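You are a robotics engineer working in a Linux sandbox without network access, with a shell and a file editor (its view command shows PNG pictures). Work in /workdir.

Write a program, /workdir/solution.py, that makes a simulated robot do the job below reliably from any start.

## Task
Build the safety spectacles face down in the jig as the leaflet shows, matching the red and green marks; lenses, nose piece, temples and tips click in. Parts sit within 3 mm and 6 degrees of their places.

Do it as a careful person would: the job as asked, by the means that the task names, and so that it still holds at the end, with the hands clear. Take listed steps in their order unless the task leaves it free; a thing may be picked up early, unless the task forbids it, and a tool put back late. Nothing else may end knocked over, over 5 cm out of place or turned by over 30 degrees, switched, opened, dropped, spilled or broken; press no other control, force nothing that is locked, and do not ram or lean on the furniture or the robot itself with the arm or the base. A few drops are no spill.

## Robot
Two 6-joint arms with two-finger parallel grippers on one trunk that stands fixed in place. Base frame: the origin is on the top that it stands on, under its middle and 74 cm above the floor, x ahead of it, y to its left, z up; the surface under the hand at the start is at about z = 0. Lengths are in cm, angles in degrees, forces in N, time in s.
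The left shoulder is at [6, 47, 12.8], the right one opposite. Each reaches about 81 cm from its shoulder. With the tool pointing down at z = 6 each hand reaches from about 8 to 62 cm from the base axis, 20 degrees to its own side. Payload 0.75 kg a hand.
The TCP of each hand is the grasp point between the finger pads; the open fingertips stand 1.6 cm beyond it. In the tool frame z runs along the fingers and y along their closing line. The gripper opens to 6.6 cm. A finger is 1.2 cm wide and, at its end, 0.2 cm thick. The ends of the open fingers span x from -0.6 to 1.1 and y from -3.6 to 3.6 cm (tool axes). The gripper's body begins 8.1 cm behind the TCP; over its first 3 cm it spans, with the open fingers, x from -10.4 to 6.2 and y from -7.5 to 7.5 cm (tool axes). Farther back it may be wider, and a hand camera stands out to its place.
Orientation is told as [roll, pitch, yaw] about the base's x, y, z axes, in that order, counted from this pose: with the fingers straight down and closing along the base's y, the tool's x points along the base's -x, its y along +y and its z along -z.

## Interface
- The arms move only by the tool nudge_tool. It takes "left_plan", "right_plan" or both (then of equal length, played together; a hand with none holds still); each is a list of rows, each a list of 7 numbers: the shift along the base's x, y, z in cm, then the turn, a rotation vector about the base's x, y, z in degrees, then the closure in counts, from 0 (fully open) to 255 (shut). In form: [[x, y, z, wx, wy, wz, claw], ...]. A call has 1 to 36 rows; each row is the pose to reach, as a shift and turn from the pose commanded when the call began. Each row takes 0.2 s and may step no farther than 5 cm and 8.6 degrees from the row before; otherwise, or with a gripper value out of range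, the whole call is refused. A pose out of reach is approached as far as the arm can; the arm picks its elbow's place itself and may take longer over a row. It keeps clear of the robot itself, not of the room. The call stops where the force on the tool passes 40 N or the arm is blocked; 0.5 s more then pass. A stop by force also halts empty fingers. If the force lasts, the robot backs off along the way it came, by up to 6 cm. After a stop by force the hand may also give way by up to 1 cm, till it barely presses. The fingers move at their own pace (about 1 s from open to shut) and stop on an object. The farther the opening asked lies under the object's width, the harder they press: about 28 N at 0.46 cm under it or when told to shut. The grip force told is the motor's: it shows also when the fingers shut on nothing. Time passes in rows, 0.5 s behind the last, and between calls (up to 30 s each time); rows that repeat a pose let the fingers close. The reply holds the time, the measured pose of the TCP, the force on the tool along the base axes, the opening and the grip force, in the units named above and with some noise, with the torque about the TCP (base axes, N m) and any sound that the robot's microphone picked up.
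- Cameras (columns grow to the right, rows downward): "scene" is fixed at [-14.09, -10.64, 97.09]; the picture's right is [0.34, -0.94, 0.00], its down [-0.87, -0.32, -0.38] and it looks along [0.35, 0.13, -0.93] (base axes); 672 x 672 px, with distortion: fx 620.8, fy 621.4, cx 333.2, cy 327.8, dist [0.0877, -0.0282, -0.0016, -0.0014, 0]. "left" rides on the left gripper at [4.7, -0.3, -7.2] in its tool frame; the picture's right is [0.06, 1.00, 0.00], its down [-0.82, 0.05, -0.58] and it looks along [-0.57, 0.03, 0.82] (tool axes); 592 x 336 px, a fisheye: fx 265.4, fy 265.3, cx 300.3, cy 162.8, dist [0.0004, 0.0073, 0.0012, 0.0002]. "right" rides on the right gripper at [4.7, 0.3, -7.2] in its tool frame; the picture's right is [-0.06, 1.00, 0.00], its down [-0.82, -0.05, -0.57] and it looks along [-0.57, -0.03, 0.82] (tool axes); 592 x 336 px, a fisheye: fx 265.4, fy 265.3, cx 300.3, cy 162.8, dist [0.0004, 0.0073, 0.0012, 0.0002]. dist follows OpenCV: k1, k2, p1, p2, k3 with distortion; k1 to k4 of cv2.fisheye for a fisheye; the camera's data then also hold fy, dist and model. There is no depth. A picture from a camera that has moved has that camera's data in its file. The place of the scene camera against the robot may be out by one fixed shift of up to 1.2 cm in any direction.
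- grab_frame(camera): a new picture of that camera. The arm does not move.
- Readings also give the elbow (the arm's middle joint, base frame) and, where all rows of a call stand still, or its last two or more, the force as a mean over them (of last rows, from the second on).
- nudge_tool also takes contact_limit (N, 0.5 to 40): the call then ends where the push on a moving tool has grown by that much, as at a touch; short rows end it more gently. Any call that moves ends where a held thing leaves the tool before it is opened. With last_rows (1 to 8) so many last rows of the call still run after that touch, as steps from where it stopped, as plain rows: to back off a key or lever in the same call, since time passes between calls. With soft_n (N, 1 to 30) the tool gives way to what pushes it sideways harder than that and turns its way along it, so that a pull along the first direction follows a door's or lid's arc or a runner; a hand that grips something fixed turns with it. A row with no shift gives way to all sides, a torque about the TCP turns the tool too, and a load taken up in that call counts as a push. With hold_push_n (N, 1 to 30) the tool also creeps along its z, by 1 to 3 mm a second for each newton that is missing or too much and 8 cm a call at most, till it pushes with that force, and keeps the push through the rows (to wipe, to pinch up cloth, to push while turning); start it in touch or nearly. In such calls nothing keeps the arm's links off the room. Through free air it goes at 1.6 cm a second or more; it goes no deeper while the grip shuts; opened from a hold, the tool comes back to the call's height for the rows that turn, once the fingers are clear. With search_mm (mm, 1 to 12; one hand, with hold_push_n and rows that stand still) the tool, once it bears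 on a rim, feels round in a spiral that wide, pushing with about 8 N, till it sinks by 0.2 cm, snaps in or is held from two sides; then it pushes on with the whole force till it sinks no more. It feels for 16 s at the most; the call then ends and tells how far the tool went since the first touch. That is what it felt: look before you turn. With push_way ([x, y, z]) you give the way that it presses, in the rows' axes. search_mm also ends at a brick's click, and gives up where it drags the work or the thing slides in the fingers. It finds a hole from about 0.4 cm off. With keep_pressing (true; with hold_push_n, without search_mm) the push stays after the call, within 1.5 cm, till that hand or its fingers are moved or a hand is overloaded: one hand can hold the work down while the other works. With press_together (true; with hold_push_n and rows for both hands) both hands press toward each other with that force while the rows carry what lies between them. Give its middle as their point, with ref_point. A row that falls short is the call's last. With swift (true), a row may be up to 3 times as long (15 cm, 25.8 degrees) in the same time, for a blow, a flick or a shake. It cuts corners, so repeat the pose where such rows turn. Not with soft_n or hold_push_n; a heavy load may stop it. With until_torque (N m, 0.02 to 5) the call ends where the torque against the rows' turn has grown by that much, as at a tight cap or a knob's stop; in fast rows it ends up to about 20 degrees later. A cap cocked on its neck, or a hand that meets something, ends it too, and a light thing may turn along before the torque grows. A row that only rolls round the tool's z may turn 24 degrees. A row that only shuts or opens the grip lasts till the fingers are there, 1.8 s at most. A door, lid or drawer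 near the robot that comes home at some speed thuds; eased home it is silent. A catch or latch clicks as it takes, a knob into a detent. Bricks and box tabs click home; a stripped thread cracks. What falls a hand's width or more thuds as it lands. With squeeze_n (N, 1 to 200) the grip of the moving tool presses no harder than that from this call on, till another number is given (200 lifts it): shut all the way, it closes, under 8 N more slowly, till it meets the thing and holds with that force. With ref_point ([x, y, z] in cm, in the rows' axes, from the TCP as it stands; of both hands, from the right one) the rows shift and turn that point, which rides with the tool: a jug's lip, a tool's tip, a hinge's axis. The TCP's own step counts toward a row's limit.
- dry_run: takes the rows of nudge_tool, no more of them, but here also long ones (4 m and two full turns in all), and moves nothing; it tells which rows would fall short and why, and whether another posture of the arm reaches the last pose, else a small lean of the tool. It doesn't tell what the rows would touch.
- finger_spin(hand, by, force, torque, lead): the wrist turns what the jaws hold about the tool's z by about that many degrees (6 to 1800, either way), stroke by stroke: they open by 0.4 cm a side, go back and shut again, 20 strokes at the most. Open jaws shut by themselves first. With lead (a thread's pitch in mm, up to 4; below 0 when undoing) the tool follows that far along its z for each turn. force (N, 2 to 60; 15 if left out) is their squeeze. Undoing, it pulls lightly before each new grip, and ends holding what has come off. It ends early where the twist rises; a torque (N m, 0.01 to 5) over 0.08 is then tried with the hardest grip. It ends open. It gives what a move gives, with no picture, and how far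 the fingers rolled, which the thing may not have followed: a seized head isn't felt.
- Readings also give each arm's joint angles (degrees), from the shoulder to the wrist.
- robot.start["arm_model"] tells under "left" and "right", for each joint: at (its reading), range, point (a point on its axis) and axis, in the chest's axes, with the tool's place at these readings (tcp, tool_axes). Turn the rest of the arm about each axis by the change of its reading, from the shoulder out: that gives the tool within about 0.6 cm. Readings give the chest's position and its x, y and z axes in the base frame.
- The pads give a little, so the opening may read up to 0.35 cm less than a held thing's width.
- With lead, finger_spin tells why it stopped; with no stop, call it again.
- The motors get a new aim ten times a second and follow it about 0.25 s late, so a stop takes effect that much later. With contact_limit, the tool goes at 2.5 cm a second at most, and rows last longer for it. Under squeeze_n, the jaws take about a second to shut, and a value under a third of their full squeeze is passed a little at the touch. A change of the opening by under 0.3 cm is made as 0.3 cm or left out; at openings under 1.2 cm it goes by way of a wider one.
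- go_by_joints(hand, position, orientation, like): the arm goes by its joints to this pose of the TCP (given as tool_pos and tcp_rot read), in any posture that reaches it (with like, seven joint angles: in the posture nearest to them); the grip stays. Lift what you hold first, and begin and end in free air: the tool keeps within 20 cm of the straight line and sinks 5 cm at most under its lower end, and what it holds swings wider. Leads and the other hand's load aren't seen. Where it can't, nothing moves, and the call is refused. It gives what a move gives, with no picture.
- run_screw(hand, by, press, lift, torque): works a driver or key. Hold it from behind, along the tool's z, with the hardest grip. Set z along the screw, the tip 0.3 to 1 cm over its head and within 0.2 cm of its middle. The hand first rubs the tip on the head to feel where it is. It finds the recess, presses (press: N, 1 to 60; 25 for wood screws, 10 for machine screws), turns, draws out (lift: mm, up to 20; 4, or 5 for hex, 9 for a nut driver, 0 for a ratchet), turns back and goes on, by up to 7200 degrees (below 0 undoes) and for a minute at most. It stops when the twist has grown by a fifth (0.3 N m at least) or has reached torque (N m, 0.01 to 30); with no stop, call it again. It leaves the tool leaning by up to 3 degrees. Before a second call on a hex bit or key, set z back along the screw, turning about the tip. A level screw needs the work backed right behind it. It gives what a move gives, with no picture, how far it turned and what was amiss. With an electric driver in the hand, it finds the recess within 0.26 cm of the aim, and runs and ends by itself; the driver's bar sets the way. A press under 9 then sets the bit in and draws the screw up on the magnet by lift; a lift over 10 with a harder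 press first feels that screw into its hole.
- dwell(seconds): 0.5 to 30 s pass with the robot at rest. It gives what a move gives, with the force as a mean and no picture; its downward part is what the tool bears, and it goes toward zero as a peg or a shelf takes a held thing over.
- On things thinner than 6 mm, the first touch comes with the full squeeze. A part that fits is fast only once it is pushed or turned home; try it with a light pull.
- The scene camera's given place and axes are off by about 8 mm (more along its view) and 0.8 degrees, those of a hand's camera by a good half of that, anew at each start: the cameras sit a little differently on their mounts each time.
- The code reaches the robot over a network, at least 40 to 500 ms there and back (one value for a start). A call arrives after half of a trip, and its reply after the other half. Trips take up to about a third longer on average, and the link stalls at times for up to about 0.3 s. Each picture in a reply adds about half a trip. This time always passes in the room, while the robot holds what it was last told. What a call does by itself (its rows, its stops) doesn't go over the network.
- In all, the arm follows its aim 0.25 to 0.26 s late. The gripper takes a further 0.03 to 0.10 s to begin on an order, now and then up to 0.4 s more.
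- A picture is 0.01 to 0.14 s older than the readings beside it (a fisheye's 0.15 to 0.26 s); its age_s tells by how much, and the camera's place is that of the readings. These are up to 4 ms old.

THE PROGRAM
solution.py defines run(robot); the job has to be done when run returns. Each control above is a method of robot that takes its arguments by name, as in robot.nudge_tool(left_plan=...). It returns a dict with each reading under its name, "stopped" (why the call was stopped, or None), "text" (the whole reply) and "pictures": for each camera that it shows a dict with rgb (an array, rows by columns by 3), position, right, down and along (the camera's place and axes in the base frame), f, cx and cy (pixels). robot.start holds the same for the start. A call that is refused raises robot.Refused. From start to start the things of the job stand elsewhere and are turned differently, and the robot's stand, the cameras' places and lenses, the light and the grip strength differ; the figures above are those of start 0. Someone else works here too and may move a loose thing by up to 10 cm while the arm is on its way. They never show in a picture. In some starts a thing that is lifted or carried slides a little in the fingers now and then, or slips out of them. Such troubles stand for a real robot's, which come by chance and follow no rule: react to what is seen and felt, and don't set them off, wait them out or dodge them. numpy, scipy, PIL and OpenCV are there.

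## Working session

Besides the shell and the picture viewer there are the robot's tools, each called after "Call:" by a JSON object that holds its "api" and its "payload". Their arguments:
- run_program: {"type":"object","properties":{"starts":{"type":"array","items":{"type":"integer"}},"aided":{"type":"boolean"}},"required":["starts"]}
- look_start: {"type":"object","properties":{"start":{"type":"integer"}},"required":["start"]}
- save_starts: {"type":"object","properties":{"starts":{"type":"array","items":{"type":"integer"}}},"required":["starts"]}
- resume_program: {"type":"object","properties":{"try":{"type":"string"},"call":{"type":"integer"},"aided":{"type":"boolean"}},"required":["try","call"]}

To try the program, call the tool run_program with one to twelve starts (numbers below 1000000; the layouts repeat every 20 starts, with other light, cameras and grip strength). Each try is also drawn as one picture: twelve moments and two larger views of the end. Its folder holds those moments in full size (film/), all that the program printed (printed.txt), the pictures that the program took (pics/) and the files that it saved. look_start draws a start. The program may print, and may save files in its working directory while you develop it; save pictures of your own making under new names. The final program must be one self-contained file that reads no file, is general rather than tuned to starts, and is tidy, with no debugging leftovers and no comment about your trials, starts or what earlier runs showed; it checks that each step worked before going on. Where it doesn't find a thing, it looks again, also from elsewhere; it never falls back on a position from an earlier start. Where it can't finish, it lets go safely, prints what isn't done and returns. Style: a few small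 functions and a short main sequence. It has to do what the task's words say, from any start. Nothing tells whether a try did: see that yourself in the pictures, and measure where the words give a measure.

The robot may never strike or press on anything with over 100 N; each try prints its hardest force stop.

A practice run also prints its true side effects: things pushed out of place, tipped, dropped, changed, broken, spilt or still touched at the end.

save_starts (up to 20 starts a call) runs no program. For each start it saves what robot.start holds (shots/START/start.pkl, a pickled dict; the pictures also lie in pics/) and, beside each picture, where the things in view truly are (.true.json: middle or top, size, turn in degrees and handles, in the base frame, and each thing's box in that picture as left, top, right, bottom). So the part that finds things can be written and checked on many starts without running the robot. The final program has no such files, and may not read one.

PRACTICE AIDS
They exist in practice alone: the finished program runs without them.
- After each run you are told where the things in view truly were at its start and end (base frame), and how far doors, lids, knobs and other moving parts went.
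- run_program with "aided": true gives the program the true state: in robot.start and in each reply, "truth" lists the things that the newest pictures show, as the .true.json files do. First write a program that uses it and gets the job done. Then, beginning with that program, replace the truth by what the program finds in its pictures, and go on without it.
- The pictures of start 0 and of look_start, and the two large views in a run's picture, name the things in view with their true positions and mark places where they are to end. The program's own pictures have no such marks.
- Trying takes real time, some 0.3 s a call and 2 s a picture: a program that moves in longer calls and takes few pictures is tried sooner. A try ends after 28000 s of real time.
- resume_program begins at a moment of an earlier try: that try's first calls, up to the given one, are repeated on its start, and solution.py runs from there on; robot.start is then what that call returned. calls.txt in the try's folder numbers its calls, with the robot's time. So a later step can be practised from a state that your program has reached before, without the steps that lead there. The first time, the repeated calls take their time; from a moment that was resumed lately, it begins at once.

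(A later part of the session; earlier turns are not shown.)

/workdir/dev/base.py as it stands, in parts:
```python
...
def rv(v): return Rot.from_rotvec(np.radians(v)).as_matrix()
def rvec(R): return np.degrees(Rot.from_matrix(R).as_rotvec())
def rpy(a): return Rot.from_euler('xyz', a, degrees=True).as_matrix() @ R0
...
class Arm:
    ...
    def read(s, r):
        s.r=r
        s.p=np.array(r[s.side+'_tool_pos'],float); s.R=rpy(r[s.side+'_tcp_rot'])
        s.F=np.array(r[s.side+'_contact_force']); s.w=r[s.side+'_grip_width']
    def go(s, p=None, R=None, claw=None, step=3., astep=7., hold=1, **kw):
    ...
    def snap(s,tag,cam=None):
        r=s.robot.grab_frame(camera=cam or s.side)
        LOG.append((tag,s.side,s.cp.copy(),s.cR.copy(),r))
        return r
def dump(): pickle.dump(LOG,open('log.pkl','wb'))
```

View /tmp/a.png

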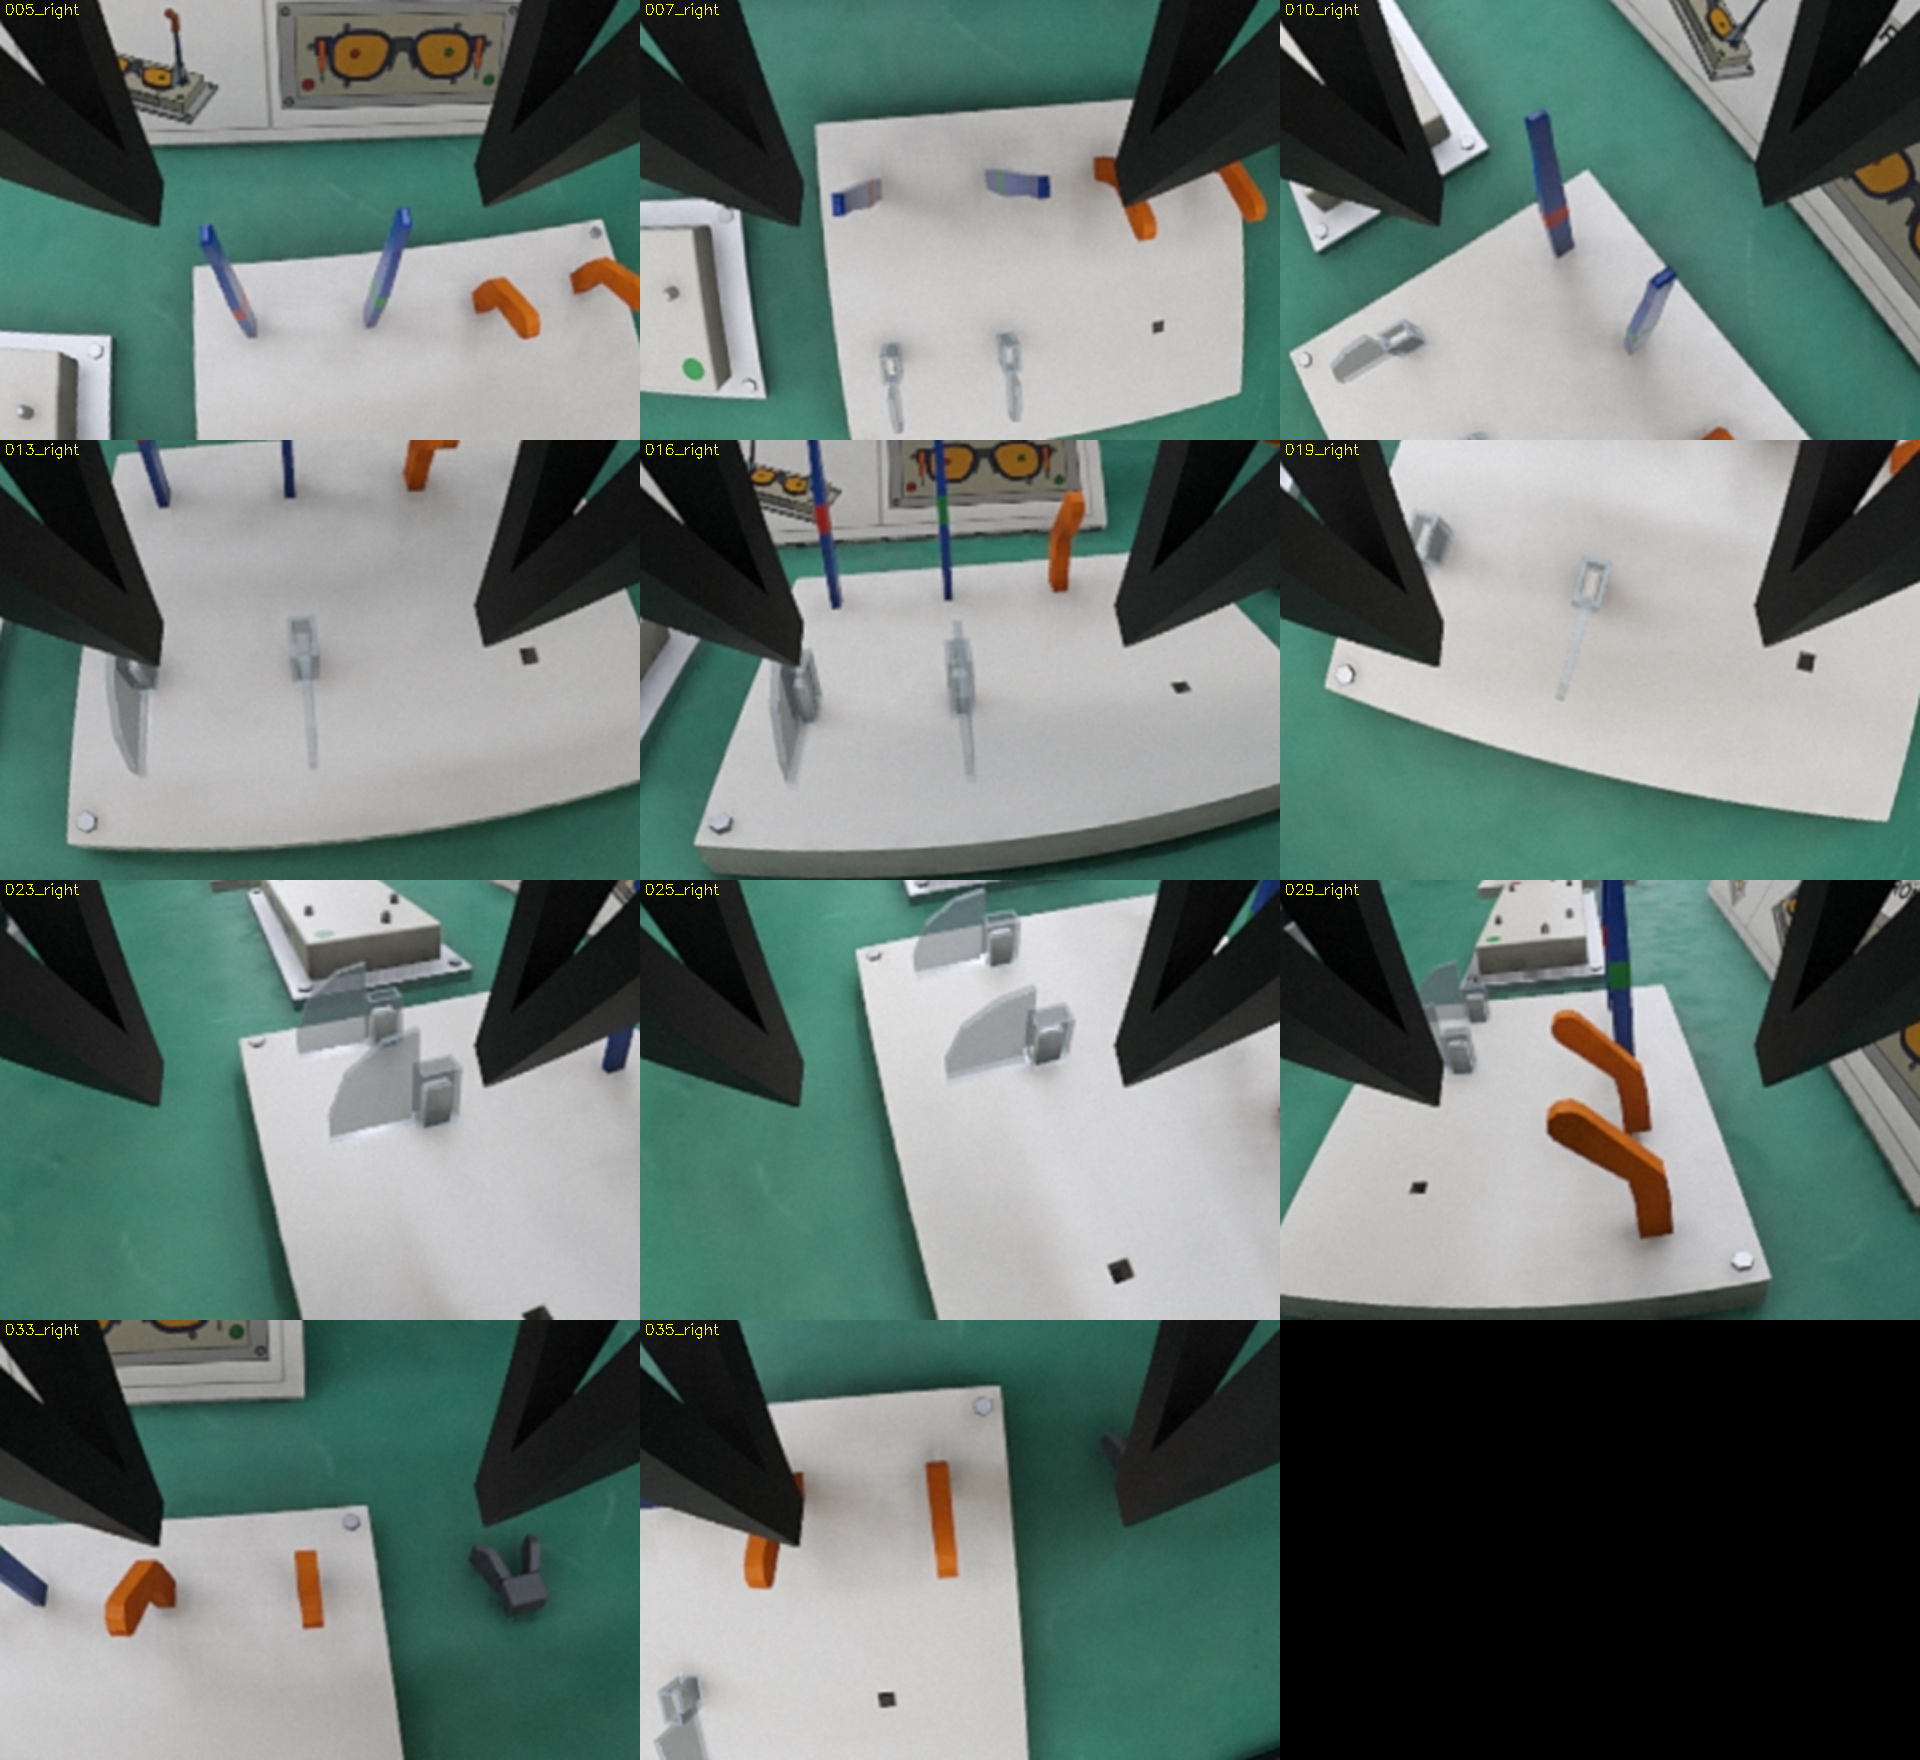

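View /tmp/b.png

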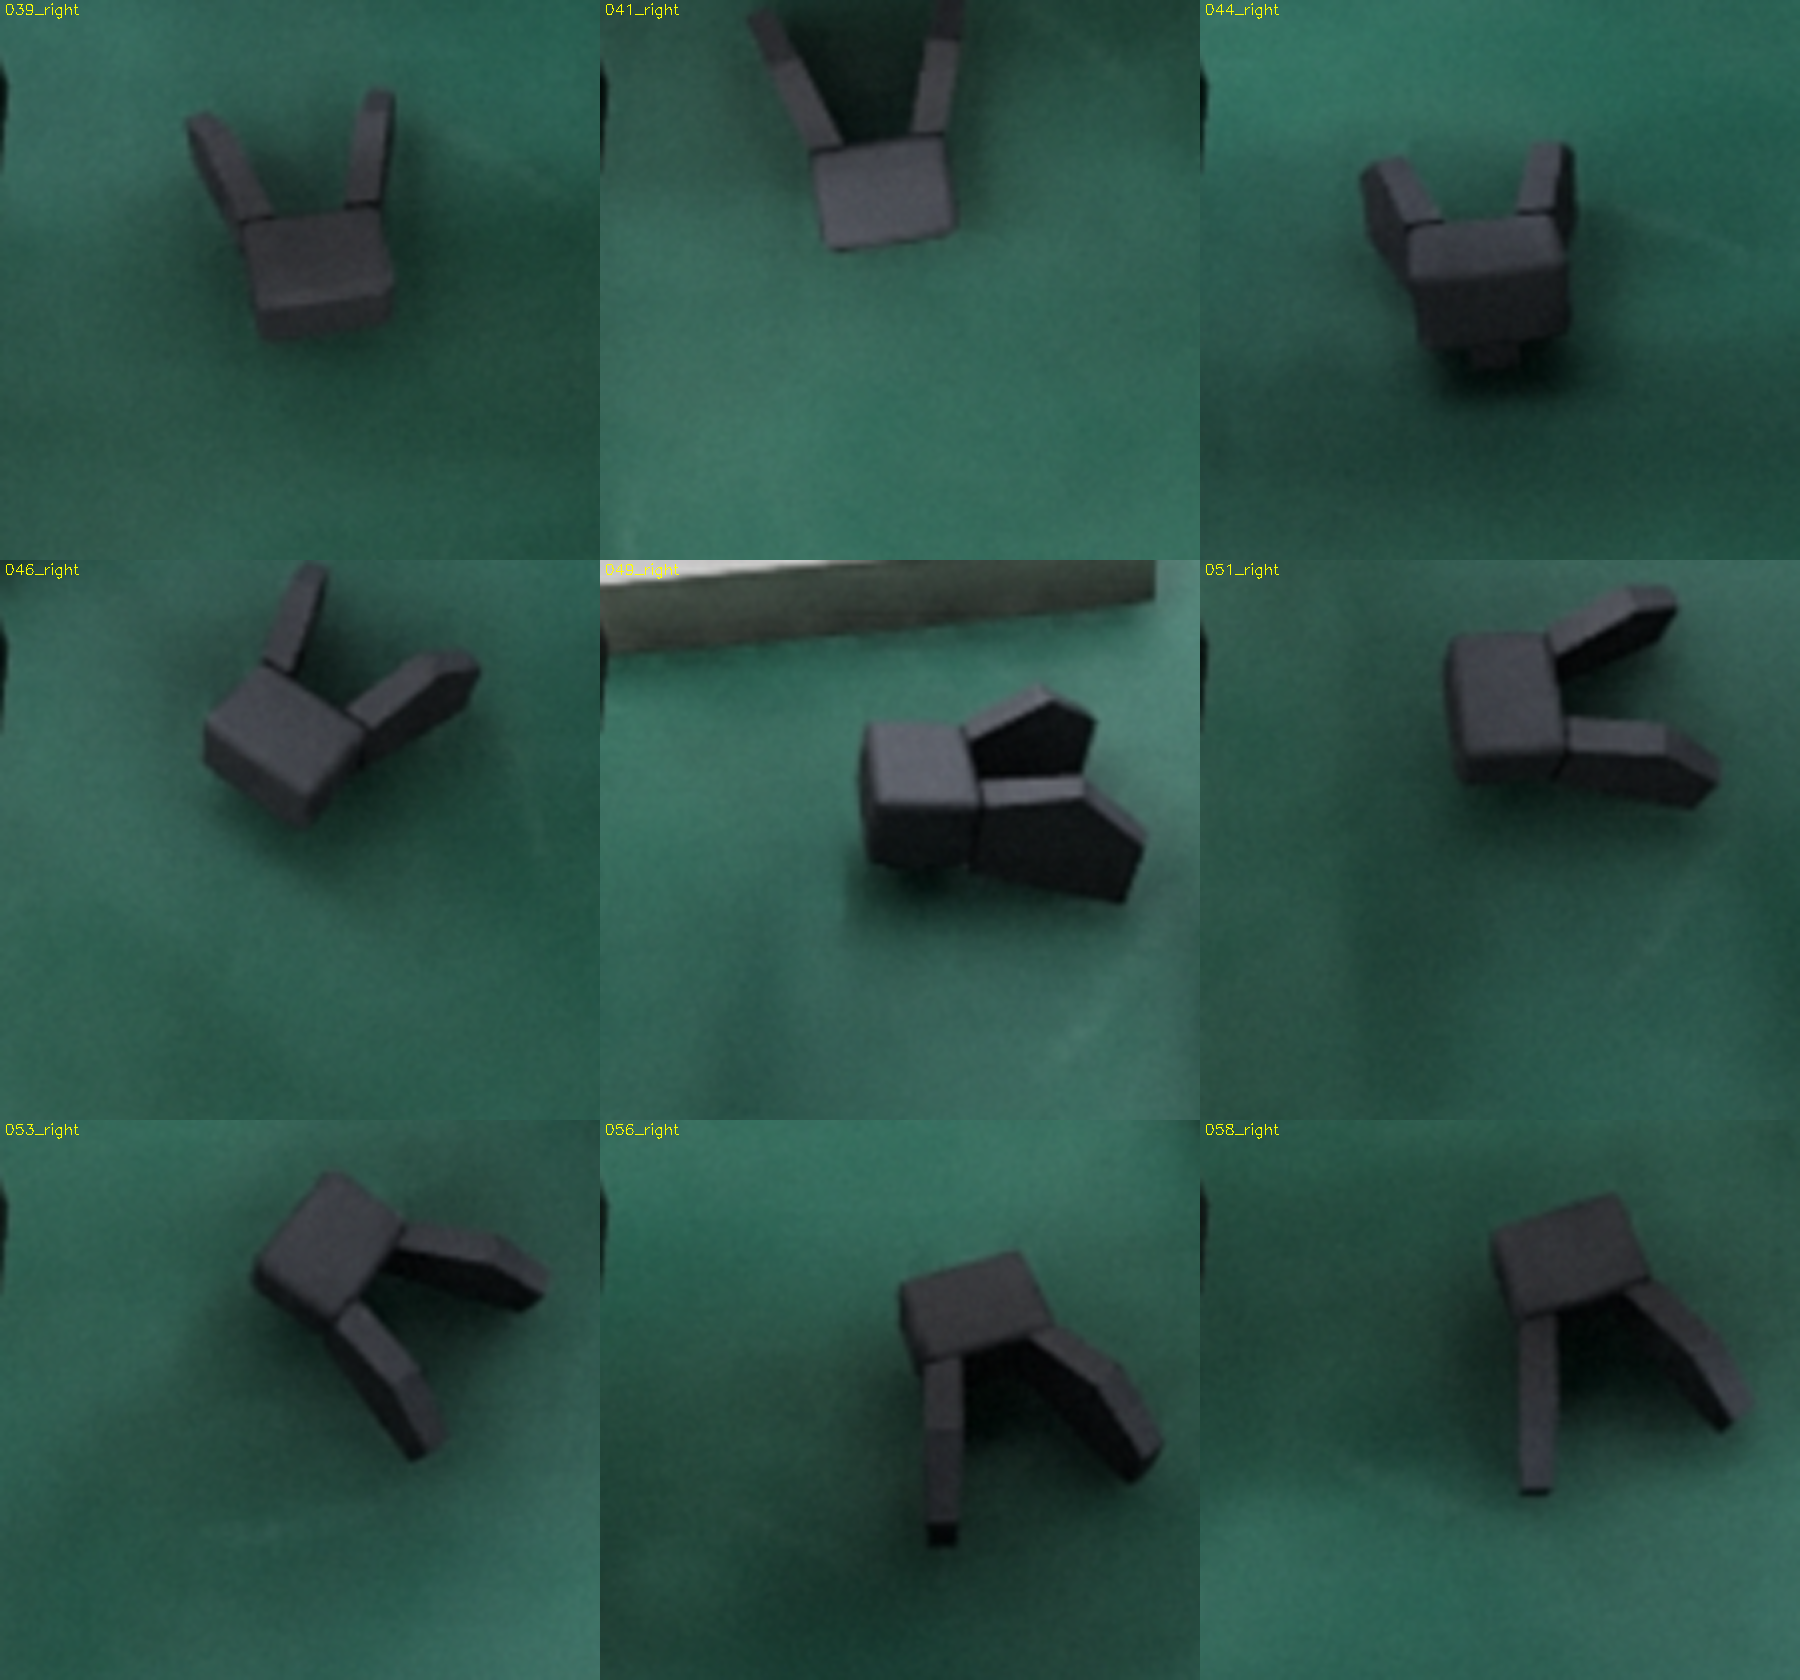

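```bash
cd /workdir; cat > dev/kin.py <<'EOF'
class Kin:
    def __init__(s, start, side):
        m=start['arm_model'][side]; k=[0,1,3,4,5,6]; c=np.array(start['chest position'])
        s.q0=np.array(m['at'])[k]; s.pt=np.array(m['point'])[k]+c; s.ax=np.array(m['axis'])[k]
        s.ax/=np.linalg.norm(s.ax,axis=1)[:,None]
        s.tcp=np.array(m['tcp'])+c; s.R=Rot.from_matrix(np.array(m['tool_axes']).T).as_matrix()
    def fk(s,q):
        R=np.eye(3); t=np.zeros(3); A=[]; P=[]
        for i in range(6):
            A.append(R@s.ax[i]); P.append(R@s.pt[i]+t)
            Q=rv(s.ax[i]*(q[i]-s.q0[i])); t=t+R@(s.pt[i]-Q@s.pt[i]); R=R@Q
        p=R@s.tcp+t; A=np.array(A)
        J=np.vstack([np.radians(np.cross(A,p-np.array(P))).T,A.T])
        return p,R@s.R,J
    def ik(s,p,R,q):
        q=np.array(q,float)
        for _ in range(50):
            a,B,J=s.fk(q); e=np.r_[p-a,rvec(R@B.T)]
            d=np.linalg.solve(J,e); q+=d*min(1,15/np.abs(d).max())
            if np.abs(d).max()<1e-5: break
        return q
EOF
cat > dev/e4.py <<'EOF'
def run(robot):
    L=Arm(robot,'left'); A=Arm(robot,'right')
    A.go([25,-25,24],rpy([0,0,0]))
    K=Kin(robot.start,'left'); D=[]
    def rec(tag):
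        r=L.r; D.append((tag,L.cp.copy(),L.cR.copy(),L.p.copy(),L.R.copy(),L.F.copy(),np.array(r['left_wrist_torque']),np.array(r['left_joint angles']),r['time_s']))
    L.go([26,3,8],rpy([0,10,0])); rec('s')
    q0=K.ik(L.cp,L.cR,K.q0)
    for j in range(6):
        st=[0.15,0.2,0.2,0.5,0.5,0.5][j]
        seq=list(range(1,9))+list(range(7,-9,-1))+list(range(-7,1))
        for n,k in enumerate(seq):
            q=q0.copy(); q[j]+=k*st; p,R,_=K.fk(q); L.go(p,R,hold=1); rec(j)
            if n in (7,15,23,31): L.snap(('j',j,n))
    for k in range(5): L.read(robot.dwell(seconds=2)); rec('dwell')
    pickle.dump((D,{k:v for k,v in robot.start.items() if k!='pictures'}),open('d.pkl','wb'))
    dump()
EOF
cat dev/base.py dev/kin.py dev/e4.py > solution.py
```

```text
(no output)
```

Call:
{"api": "run_program", "payload": {"starts": [0,20]}}

```text
start 0: the program ran to its end; ended at 217 s after 223 calls; force stops 0; side effects: none; picture: runs/005_start0/film.png
truly, at the start (base frame, cm): frame front middle [22.5, 27.0, 3.0], turned -90.0 degrees; side shield middle [22.1, -15.5, 3.2], turned -90.0 degrees; side shield middle [22.1, -20.5, 3.2], turned -90.0 degrees; red-dot lens middle [32.0, 32.0, 2.8], turned -90.0 degrees; red-band temple middle [31.0, -15.5, 6.2], turned -90.0 degrees; ear tip middle [29.9, -25.5, 4.0], turned -90.0 degrees; green-dot lens middle [32.2, 22.0, 2.8], turned -92.0 degrees; green-band temple middle [31.0, -20.5, 6.2], turned -90.0 degrees; ear tip middle [29.9, -30.5, 4.0], turned -90.0 degrees; nose piece middle [30.6, -38.3, 0.8], turned 94.0 degrees; leaflet middle [51.0, -10.6, 13.3], turned -93.0 degrees; steel test ball middle [44.0, 29.0, 1.2], turned -90.0 degrees
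truly, at the end (base frame, cm): frame front middle [22.5, 27.0, 3.0], turned -90.0 degrees; side shield middle [22.1, -15.5, 3.2], turned -90.0 degrees; side shield middle [22.1, -20.5, 3.2], turned -90.0 degrees; red-dot lens middle [32.0, 32.0, 2.8], turned -90.0 degrees; red-band temple middle [31.0, -15.5, 6.2], turned -90.0 degrees; ear tip middle [29.9, -25.5, 4.0], turned -90.0 degrees; green-dot lens middle [32.2, 22.0, 2.8], turned -92.0 degrees; green-band temple middle [31.0, -20.5, 6.2], turned -90.0 degrees; ear tip middle [29.9, -30.5, 4.0], turned -90.0 degrees; nose piece middle [30.6, -38.3, 0.8], turned 94.0 degrees; leaflet middle [51.0, -10.6, 13.3], turned -93.0 degrees; steel test ball middle [44.0, 29.0, 1.2], turned -90.0 degrees

start 20: the program ran to its end; ended at 252 s after 223 calls; force stops 0; side effects: none; picture: runs/005_start20/film.png
truly, at the start (base frame, cm): frame front middle [22.5, 27.0, 3.0], turned -90.0 degrees; side shield middle [22.1, -15.5, 3.2], turned -90.0 degrees; side shield middle [22.1, -20.5, 3.2], turned -90.0 degrees; red-dot lens middle [32.0, 32.0, 2.8], turned -90.0 degrees; red-band temple middle [31.0, -15.5, 6.2], turned -90.0 degrees; ear tip middle [29.9, -25.5, 4.0], turned -90.0 degrees; green-dot lens middle [32.2, 22.0, 2.8], turned -92.0 degrees; green-band temple middle [31.0, -20.5, 6.2], turned -90.0 degrees; ear tip middle [29.9, -30.5, 4.0], turned -90.0 degrees; nose piece middle [30.6, -38.3, 0.8], turned 94.0 degrees; steel test ball middle [44.0, 29.0, 1.2], turned -90.0 degrees; leaflet middle [51.0, -10.6, 13.3], turned -93.0 degrees
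truly, at the end (base frame, cm): frame front middle [22.5, 27.0, 3.0], turned -90.0 degrees; side shield middle [22.1, -15.5, 3.2], turned -90.0 degrees; side shield middle [22.1, -20.5, 3.2], turned -90.0 degrees; red-dot lens middle [32.0, 32.0, 2.8], turned -90.0 degrees; red-band temple middle [31.0, -15.5, 6.2], turned -90.0 degrees; ear tip middle [29.9, -25.5, 4.0], turned -90.0 degrees; green-dot lens middle [32.2, 22.0, 2.8], turned -92.0 degrees; green-band temple middle [31.0, -20.5, 6.2], turned -90.0 degrees; ear tip middle [29.9, -30.5, 4.0], turned -90.0 degrees; nose piece middle [30.6, -38.3, 0.8], turned 94.0 degrees; leaflet middle [51.0, -10.6, 13.3], turned -93.0 degrees; steel test ball middle [44.0, 29.0, 1.2], turned -90.0 degrees
```

```bash
python3 -c "import matplotlib; print(matplotlib.__version__)"; python3 -c "import numba"; which gcc g++
```

```text
Traceback (most recent call last):
  File "<string>", line 1, in <module>
    import matplotlib; print(matplotlib.__version__)
    ^^^^^^^^^^^^^^^^^
ModuleNotFoundError: No module named 'matplotlib'
Traceback (most recent call last):
  File "<string>", line 1, in <module>
    import numba
ModuleNotFoundError: No module named 'numba'
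which: no gcc in (/usr/local/sbin:/usr/local/bin:/usr/sbin:/usr/bin:/sbin:/bin)
which: no g++ in (/usr/local/sbin:/usr/local/bin:/usr/sbin:/usr/bin:/sbin:/bin)
```

```bash
cd /workdir; cat > dev/plot.py <<'EOF'
import numpy as np,cv2
COL=[(200,0,0),(0,140,0),(0,0,220),(160,0,160),(0,150,200),(120,120,0),(0,0,0)]
def panel(series,w=400,h=260,title='',line=True):
    im=np.full((h,w,3),255,np.uint8)
    X=np.concatenate([np.asarray(s[0],float) for s in series]);Y=np.concatenate([np.asarray(s[1],float) for s in series])
    x0,x1,y0,y1=np.nanmin(X),np.nanmax(X),np.nanmin(Y),np.nanmax(Y); x1+=1e-9;y1+=1e-9
    f=lambda x,y:np.c_[45+(np.asarray(x)-x0)/(x1-x0)*(w-55),h-20-(np.asarray(y)-y0)/(y1-y0)*(h-40)]
    for v in np.linspace(y0,y1,5):
        y=int(f([x0],[v])[0,1]); cv2.line(im,(45,y),(w,y),(225,)*3); cv2.putText(im,'%.2f'%v,(0,y+4),0,0.38,(0,0,0))
    for v in np.linspace(x0,x1,5):
        x=int(f([v],[y0])[0,0]); cv2.line(im,(x,20),(x,h-20),(225,)*3); cv2.putText(im,'%.2f'%v,(x-25,h-5),0,0.38,(0,0,0))
    for k,s in enumerate(series):
        P=f(s[0],s[1]); P=P[np.isfinite(P).all(1)].astype(np.int32)
        if line: cv2.polylines(im,[P],False,COL[k%7],1,cv2.LINE_AA)
        for p in P: cv2.circle(im,tuple(int(v) for v in p),2,COL[k%7],-1)
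    cv2.putText(im,title,(50,13),0,0.45,(0,0,0))
    return im
def grid(ims,cols,out):
    while len(ims)%cols: ims.append(np.full_like(ims[0],255))
    cv2.imwrite(out,np.vstack([np.hstack(ims[i:i+cols]) for i in range(0,len(ims),cols)]))
EOF
python3 - <<'EOF'
import sys; sys.path.insert(0,'dev')
exec(open('dev/base.py').read()); exec(open('dev/kin.py').read())
from plot import *
np.set_printoptions(precision=2,suppress=True,linewidth=200)
ims=[]
for run in ['005_start0','005_start20']:
    D,st=pickle.load(open(f'runs/{run}/d.pkl','rb')); K=Kin(st,'left')
    print(K.fk(K.q0)[0],st['left_tool_pos'],np.linalg.norm(np.diff(np.r_[K.pt,[K.tcp]],axis=0),axis=1))
    qc=[];qr=[];tau=[];tags=[]
    for tag,cp,cR,p,R,F,T,ja,t in D:
        q=ja[[0,1,3,4,5,6]]; qc.append(K.ik(cp,cR,q)); qr.append(K.ik(p,R,q)); tags.append(tag)
        J=K.fk(q)[2]; tau.append(np.degrees(J[:3].T@F)/100+J[3:].T@T)
    qc=np.array(qc);qr=np.array(qr);tau=np.array(tau)
    print(qr[0],D[0][7]); print('dwell',qr[-6:]-qr[-1], tau[-5:])
    for j in range(6):
        m=np.array([t==j for t in tags])
        ims.append(panel([(qc[m,j]-qc[0,j],qr[m,j]-qc[0,j]),(qc[m,j]-qc[0,j],tau[m,j]*0.3)],title=f'{run} j{j}',w=320,h=240))
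        print(j,'K',np.polyfit((qc-qr)[m,j],tau[m,j],1))
grid(ims,6,'/tmp/a.png')
EOF
```

```text
[33.47 11.62 22.27] [33.48, 11.59, 22.25] [ 4.8  30.59 20.   10.   10.47  9.5 ]
[61.83 30.12 73.95  8.58 79.88 60.24] [61.8 30.1  0.  74.   8.6 79.8 60.3]
dwell [[ 0.07 -0.01 -0.27 -0.12  0.26 -0.17]
 [ 0.08  0.06 -0.4  -0.17  0.41 -0.14]
 [ 0.07  0.06 -0.29 -0.1   0.18  0.02]
 [ 0.01  0.07 -0.2  -0.01  0.14 -0.06]
 [ 0.01  0.02 -0.08 -0.    0.06  0.02]
 [ 0.    0.    0.    0.    0.    0.  ]] [[ 0.23  0.06  0.35  0.01  0.18 -0.02]
 [-0.21 -0.35 -1.24 -0.02 -0.73  0.01]
 [ 0.13 -0.56 -1.13  0.09 -0.56 -0.04]
 [-0.35 -0.43 -0.99 -0.09 -0.51  0.01]
 [-0.13 -0.58 -0.76 -0.09 -0.27 -0.01]]
0 K [-0.1   0.01]
1 K [-0.32  0.44]
2 K [-2.13 -2.15]
3 K [-0.13  0.04]
4 K [-0.67  0.34]
5 K [-0.05 -0.02]
[33.11 12.58 22.3 ] [33.12, 12.58, 22.32] [ 4.8  30.59 19.99 10.   10.48  9.5 ]
[61.97 30.32 74.4   8.28 80.16 60.43] [62.  30.3  0.  74.5  8.3 80.  60.4]
dwell [[-0.01  0.    0.05  0.09  0.   -0.03]
 [ 0.   -0.02  0.06  0.   -0.04 -0.  ]
 [ 0.   -0.02  0.06  0.   -0.04 -0.  ]
 [ 0.01 -0.    0.03  0.   -0.02  0.01]
 [ 0.01 -0.01  0.02  0.   -0.01  0.01]
 [ 0.    0.    0.    0.    0.    0.  ]] [[-0.23  0.1   0.15 -0.08  0.09  0.  ]
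 [ 0.17  0.12  0.11  0.07  0.05 -0.04]
 [-0.01 -0.05 -0.06  0.01 -0.01 -0.01]
 [ 0.29  0.41 -0.01  0.18 -0.15  0.02]
 [ 0.21 -0.18 -0.    0.14  0.09 -0.04]]
0 K [-0.5  -0.02]
1 K [-0.25  0.16]
2 K [-2.3  -2.42]
3 K [-0.22  0.06]
4 K [-0.96  0.52]
5 K [-0.02 -0.01]
```

View /tmp/a.png

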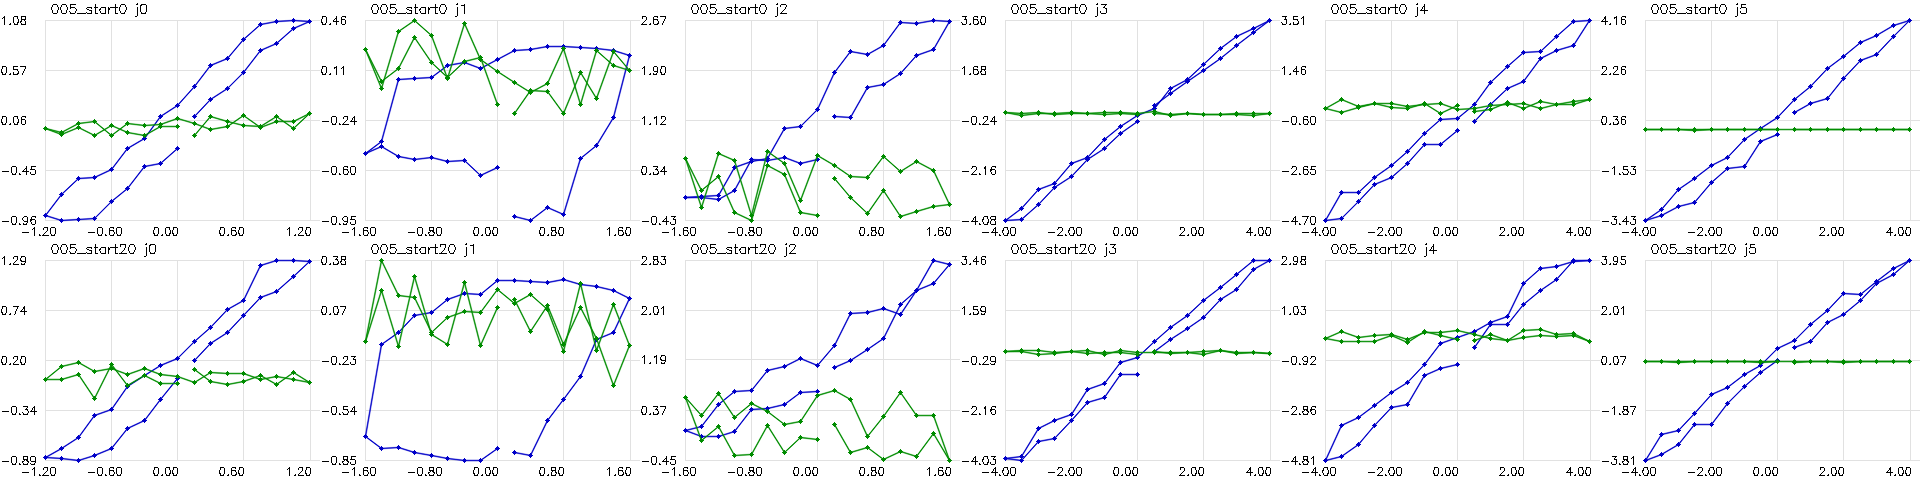

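```bash
cd /workdir; python3 - <<'EOF'
import sys; sys.path.insert(0,'dev')
exec(open('dev/base.py').read()); exec(open('dev/kin.py').read())
from plot import *
np.set_printoptions(precision=2,suppress=True,linewidth=200)
ims=[]
for run in ['005_start0']:
    D,st=pickle.load(open(f'runs/{run}/d.pkl','rb')); K=Kin(st,'left')
    qc=[];qr=[];E=[]
    for tag,cp,cR,p,R,F,T,ja,t in D:
        q=ja[[0,1,3,4,5,6]]; qc.append(K.ik(cp,cR,q)); qr.append(K.ik(p,R,q)); E.append(np.r_[p-cp,rvec(R@cR.T)])
    qc=np.array(qc);qr=np.array(qr);E=np.array(E); n=np.arange(len(qc))
    for j in range(6):
        ims.append(panel([(n,qr[:,j]-qc[0,j]),(n,qc[:,j]-qc[0,j])],title=f'{run} j{j}',w=900,h=200))
    ims.append(panel([(n,E[:,j]) for j in range(3)],title='pos err',w=900,h=200))
    ims.append(panel([(n,E[:,j]) for j in range(3,6)],title='rot err',w=900,h=200))
grid(ims,2,'/tmp/a.png')
EOF
```

```text
(no output)
```

View /tmp/a.png

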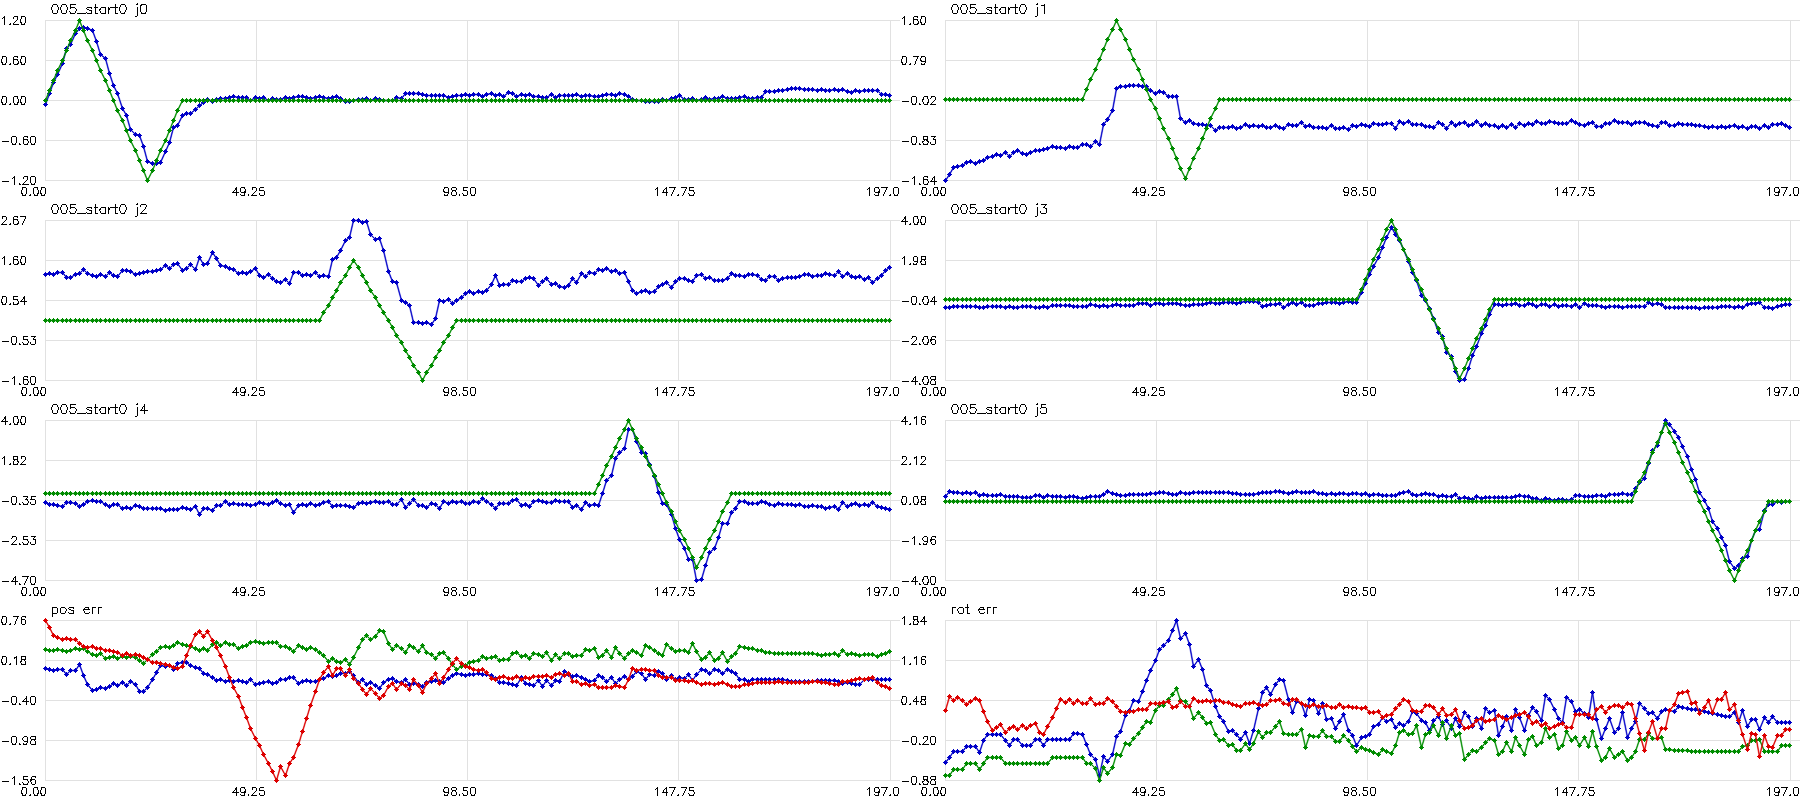

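```bash
cd /workdir; cat > dev/e5.py <<'EOF'
def run(robot):
    L=Arm(robot,'left'); A=Arm(robot,'right')
    A.go([25,-25,24],rpy([0,0,0]))
    K=Kin(robot.start,'left'); D=[]
    def rec(tag):
        r=L.r; D.append((tag,L.cp.copy(),L.cR.copy(),L.p.copy(),L.R.copy(),L.F.copy(),np.array(r['left_wrist_torque']),np.array(r['left_joint angles']),r['time_s']))
    L.go([26,8,10],rpy([0,0,0])); rec('s')
    for k in range(15): L.go(hold=1); rec('s')
    q0=K.ik(L.cp,L.cR,K.q0)
    for j in [0,2,3,4,1]:
        st=[0.03,0.12,0.07,0.07,0.07,0.5][j]
        seq=list(range(1,25))+[24]*5+list(range(23,-13,-1))+[-12]*5+[-6,0]
        for n,k in enumerate(seq):
            q=q0.copy(); q[j]+=k*st; p,R,_=K.fk(q); L.go(p,R,hold=1); rec(j)
    pickle.dump((D,{k:v for k,v in robot.start.items() if k!='pictures'}),open('d.pkl','wb'))
EOF
cat dev/base.py dev/kin.py dev/e5.py > solution.py
```

```text
(no output)
```

Call:
{"api": "run_program", "payload": {"starts": [0], "aided": true}}

```text
start 0: the program ran to its end; ended at 385 s after 377 calls; force stops 0; side effects: none; picture: runs/006_start0/film.png
truly, at the start (base frame, cm): frame front middle [22.5, 27.0, 3.0], turned -90.0 degrees; side shield middle [22.1, -15.5, 3.2], turned -90.0 degrees; side shield middle [22.1, -20.5, 3.2], turned -90.0 degrees; red-dot lens middle [32.0, 32.0, 2.8], turned -90.0 degrees; red-band temple middle [31.0, -15.5, 6.2], turned -90.0 degrees; ear tip middle [29.9, -25.5, 4.0], turned -90.0 degrees; green-dot lens middle [32.2, 22.0, 2.8], turned -92.0 degrees; green-band temple middle [31.0, -20.5, 6.2], turned -90.0 degrees; ear tip middle [29.9, -30.5, 4.0], turned -90.0 degrees; nose piece middle [30.6, -38.3, 0.8], turned 94.0 degrees; leaflet middle [51.0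, -10.6, 13.3], turned -93.0 degrees; steel test ball middle [44.0, 29.0, 1.2], turned -90.0 degrees
truly, at the end (base frame, cm): frame front middle [22.5, 27.0, 3.0], turned -90.0 degrees; side shield middle [22.1, -15.5, 3.2], turned -90.0 degrees; side shield middle [22.1, -20.5, 3.2], turned -90.0 degrees; red-dot lens middle [32.0, 32.0, 2.8], turned -90.0 degrees; red-band temple middle [31.0, -15.5, 6.2], turned -90.0 degrees; ear tip middle [29.9, -25.5, 4.0], turned -90.0 degrees; green-dot lens middle [32.2, 22.0, 2.8], turned -92.0 degrees; green-band temple middle [31.0, -20.5, 6.2], turned -90.0 degrees; ear tip middle [29.9, -30.5, 4.0], turned -90.0 degrees; nose piece middle [30.6, -38.3, 0.8], turned 94.0 degrees; steel test ball middle [44.0, 29.0, 1.2], turned -90.0 degrees; leaflet middle [51.0, -10.6, 13.3], turned -93.0 degrees
```

```bash
cd /workdir; python3 - <<'EOF'
import sys; sys.path.insert(0,'dev')
exec(open('dev/base.py').read()); exec(open('dev/kin.py').read())
from plot import *
np.set_printoptions(precision=2,suppress=True,linewidth=200)
ims=[]
D,st=pickle.load(open(f'runs/006_start0/d.pkl','rb')); K=Kin(st,'left')
qc=[];P=[];tags=[];qr=[]
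for tag,cp,cR,p,R,F,T,ja,t in D:
    q=ja[[0,1,3,4,5,6]]; qc.append(K.ik(cp,cR,q)); P.append(p); tags.append(tag); qr.append(q)
qc=np.array(qc);P=np.array(P); qr=np.array(qr); J=K.fk(qc[0])[2][:3]
for j in ['s',0,1,2,3,4]:
    m=np.array([t==j for t in tags]); n=np.arange(m.sum()); d=(P[m]-P[m][0])*10
    if j=='s': ims.append(panel([(n,d[:,i]) for i in range(3)],title='still',w=640,h=330)); continue
    u=J[:,j]/np.linalg.norm(J[:,j]); a=d@u
    ims.append(panel([(n,a),(n,(qc[m,j]-qc[m,j][0])*np.linalg.norm(J[:,j])*10),(n,np.linalg.norm(d-np.outer(a,u),axis=1)),(n,(qr[m,j]-qr[m,j][0])*np.linalg.norm(J[:,j])*10)],title=f'j{j} mm',w=640,h=330))
grid(ims,3,'/tmp/a.png')
EOF
```

```text
(no output)
```

View /tmp/a.png

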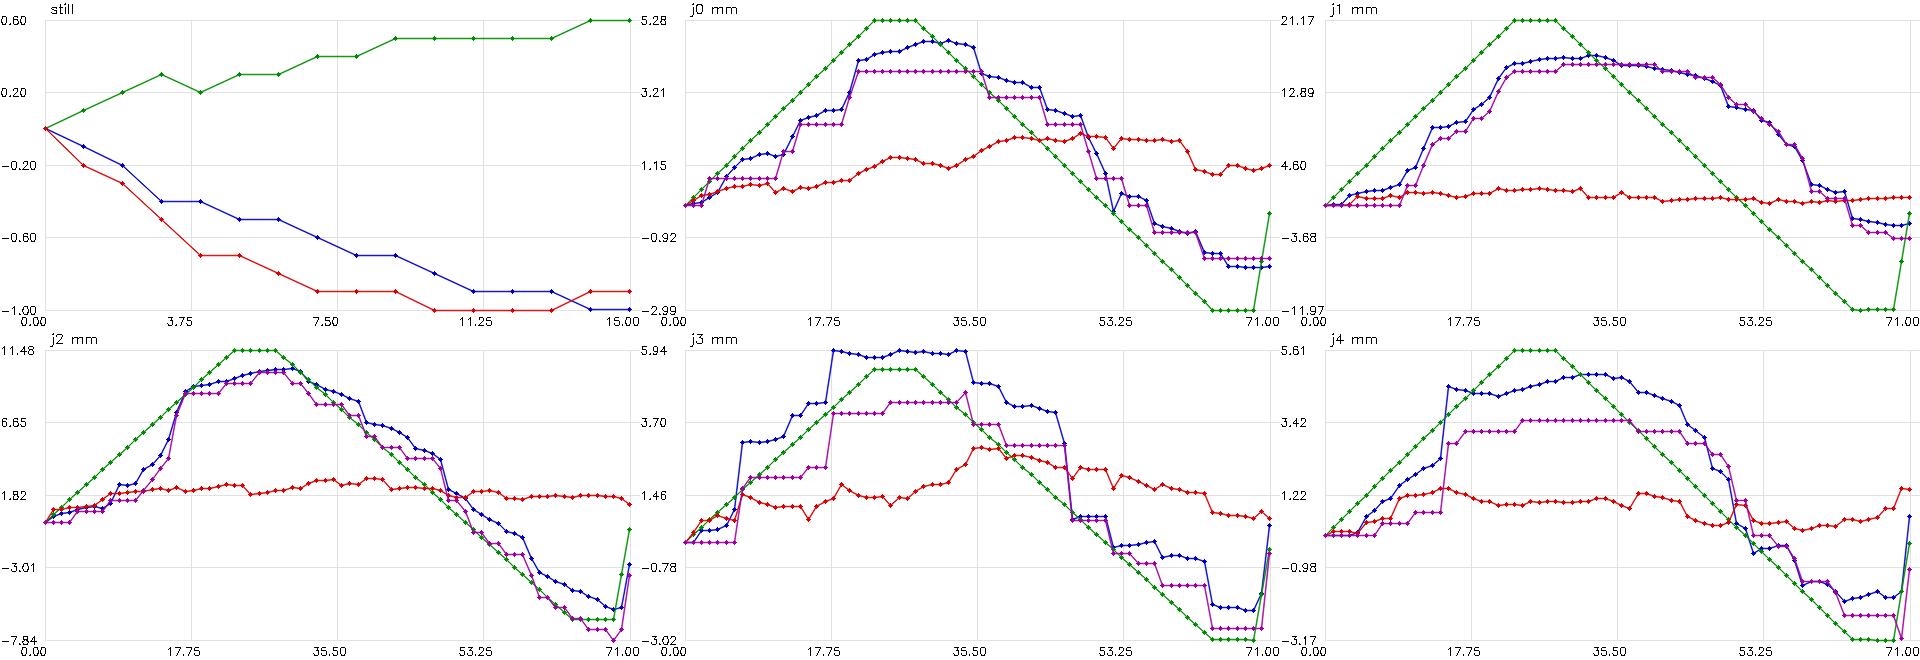

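```bash
cd /workdir; cat > dev/cam.py <<'EOF'
class Camera:
    """Lens model of one picture; R and p are the camera's axes and place as they are read."""
    def __init__(self, pic):
        self.f = np.array([pic['f'], pic.get('fy', pic['f'])], float)
        self.c = np.array([pic['cx'], pic['cy']], float)
        self.k = np.array(pic.get('dist', np.zeros(5)), float)
        self.fisheye = pic.get('model') == 'fisheye'
        self.T = pose(np.array([pic['right'], pic['down'], pic['along']], float).T, pic['position'])
    def project(self, P):
        x, y, z = P[..., 0], P[..., 1], P[..., 2]
        k = self.k
        if self.fisheye:
            r = np.hypot(x, y) + 1e-12
            t = np.arctan2(r, z); s = t * t
            g = t * (1 + s * (k[0] + s * (k[1] + s * (k[2] + s * k[3])))) / r
            u, v = x * g, y * g
        else:
            z = np.maximum(z, 1e-3); x, y = np.clip(x / z, -1.2, 1.2), np.clip(y / z, -1.2, 1.2)
            s = x * x + y * y
            g = 1 + s * (k[0] + s * (k[1] + s * k[4]))
            u = x * g + 2 * k[2] * x * y + k[3] * (s + 2 * x * x)
            v = y * g + k[2] * (s + 2 * y * y) + 2 * k[3] * x * y
        return np.stack([u, v], -1) * self.f + self.c
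    def rays(self, uv):
        uv = np.asarray(uv, float).reshape(-1, 1, 2)
        K = np.array([[self.f[0], 0, self.c[0]], [0, self.f[1], self.c[1]], [0, 0, 1]])
        if self.fisheye:
            m = (uv[:, 0] - self.c) / self.f; d = np.linalg.norm(m, axis=1) + 1e-12; t = d.copy(); k = self.k
            for _ in range(6):
                s = t * t
                t = d / (1 + s * (k[0] + s * (k[1] + s * (k[2] + s * k[3]))))
            return np.c_[m * (np.sin(t) / d)[:, None], np.cos(t)]
        m = cv2.undistortPoints(uv, K, self.k)[:, 0]
        D = np.c_[m, np.ones(len(m))]
        return D / np.linalg.norm(D, axis=1)[:, None]
def pose(R=np.eye(3), p=(0, 0, 0)):
    T = np.eye(4); T[:3, :3] = Rot.from_matrix(R).as_matrix(); T[:3, 3] = p
    return T
def inv(T):
    return pose(T[:3, :3].T, -T[:3, :3].T @ T[:3, 3])
def apply(T, P):
    return np.asarray(P, float) @ T[:3, :3].T + T[:3, 3]
EOF
python3 - <<'EOF'
exec(open('dev/base.py').read()); exec(open('dev/cam.py').read())
np.set_printoptions(precision=2,suppress=True,linewidth=200)
import json
# top-down rectified mosaics from scene pictures, aligned on true frame position
def ortho(pic,T,x0,x1,y0,y1,z,s):
    C=Camera(pic); X,Y=np.meshgrid(np.arange(x1,x0,-1/s),np.arange(y1,y0,-1/s),indexing='ij')
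    uv=C.project(apply(inv(T),np.stack([X,Y,X*0+z],-1))).astype(np.float32)
    return cv2.remap(pic['rgb'][...,::-1],uv[...,0],uv[...,1],cv2.INTER_CUBIC)
ims=[]
for i in [5,12]:
    s=pickle.load(open(f'shots/{i}/start.pkl','rb')); pic=s['pictures']['scene']
    fr=[t for t in json.load(open(f'shots/{i}/pics/000_scene.true.json'))['things'] if t['name']=='frame front'][0]['centre']
    T=Camera(pic).T.copy(); T[:2,3]-=np.array(fr[:2])-[22.5,27]
    im=ortho(pic,T,14,38,-38,40,1.4,24)
    for y in range(-35,40,5): cv2.line(im,((40-y)*24,0),((40-y)*24,10),(0,255,255)); cv2.putText(im,str(y),((40-y)*24,24),0,.5,(0,255,255))
    for x in range(15,38,5): cv2.line(im,(0,(38-x)*24),(10,(38-x)*24),(0,255,255)); cv2.putText(im,str(x),(12,(38-x)*24),0,.5,(0,255,255))
    ims.append(im)
cv2.imwrite('/tmp/a.png',np.vstack(ims))
EOF
```

```text
(no output)
```

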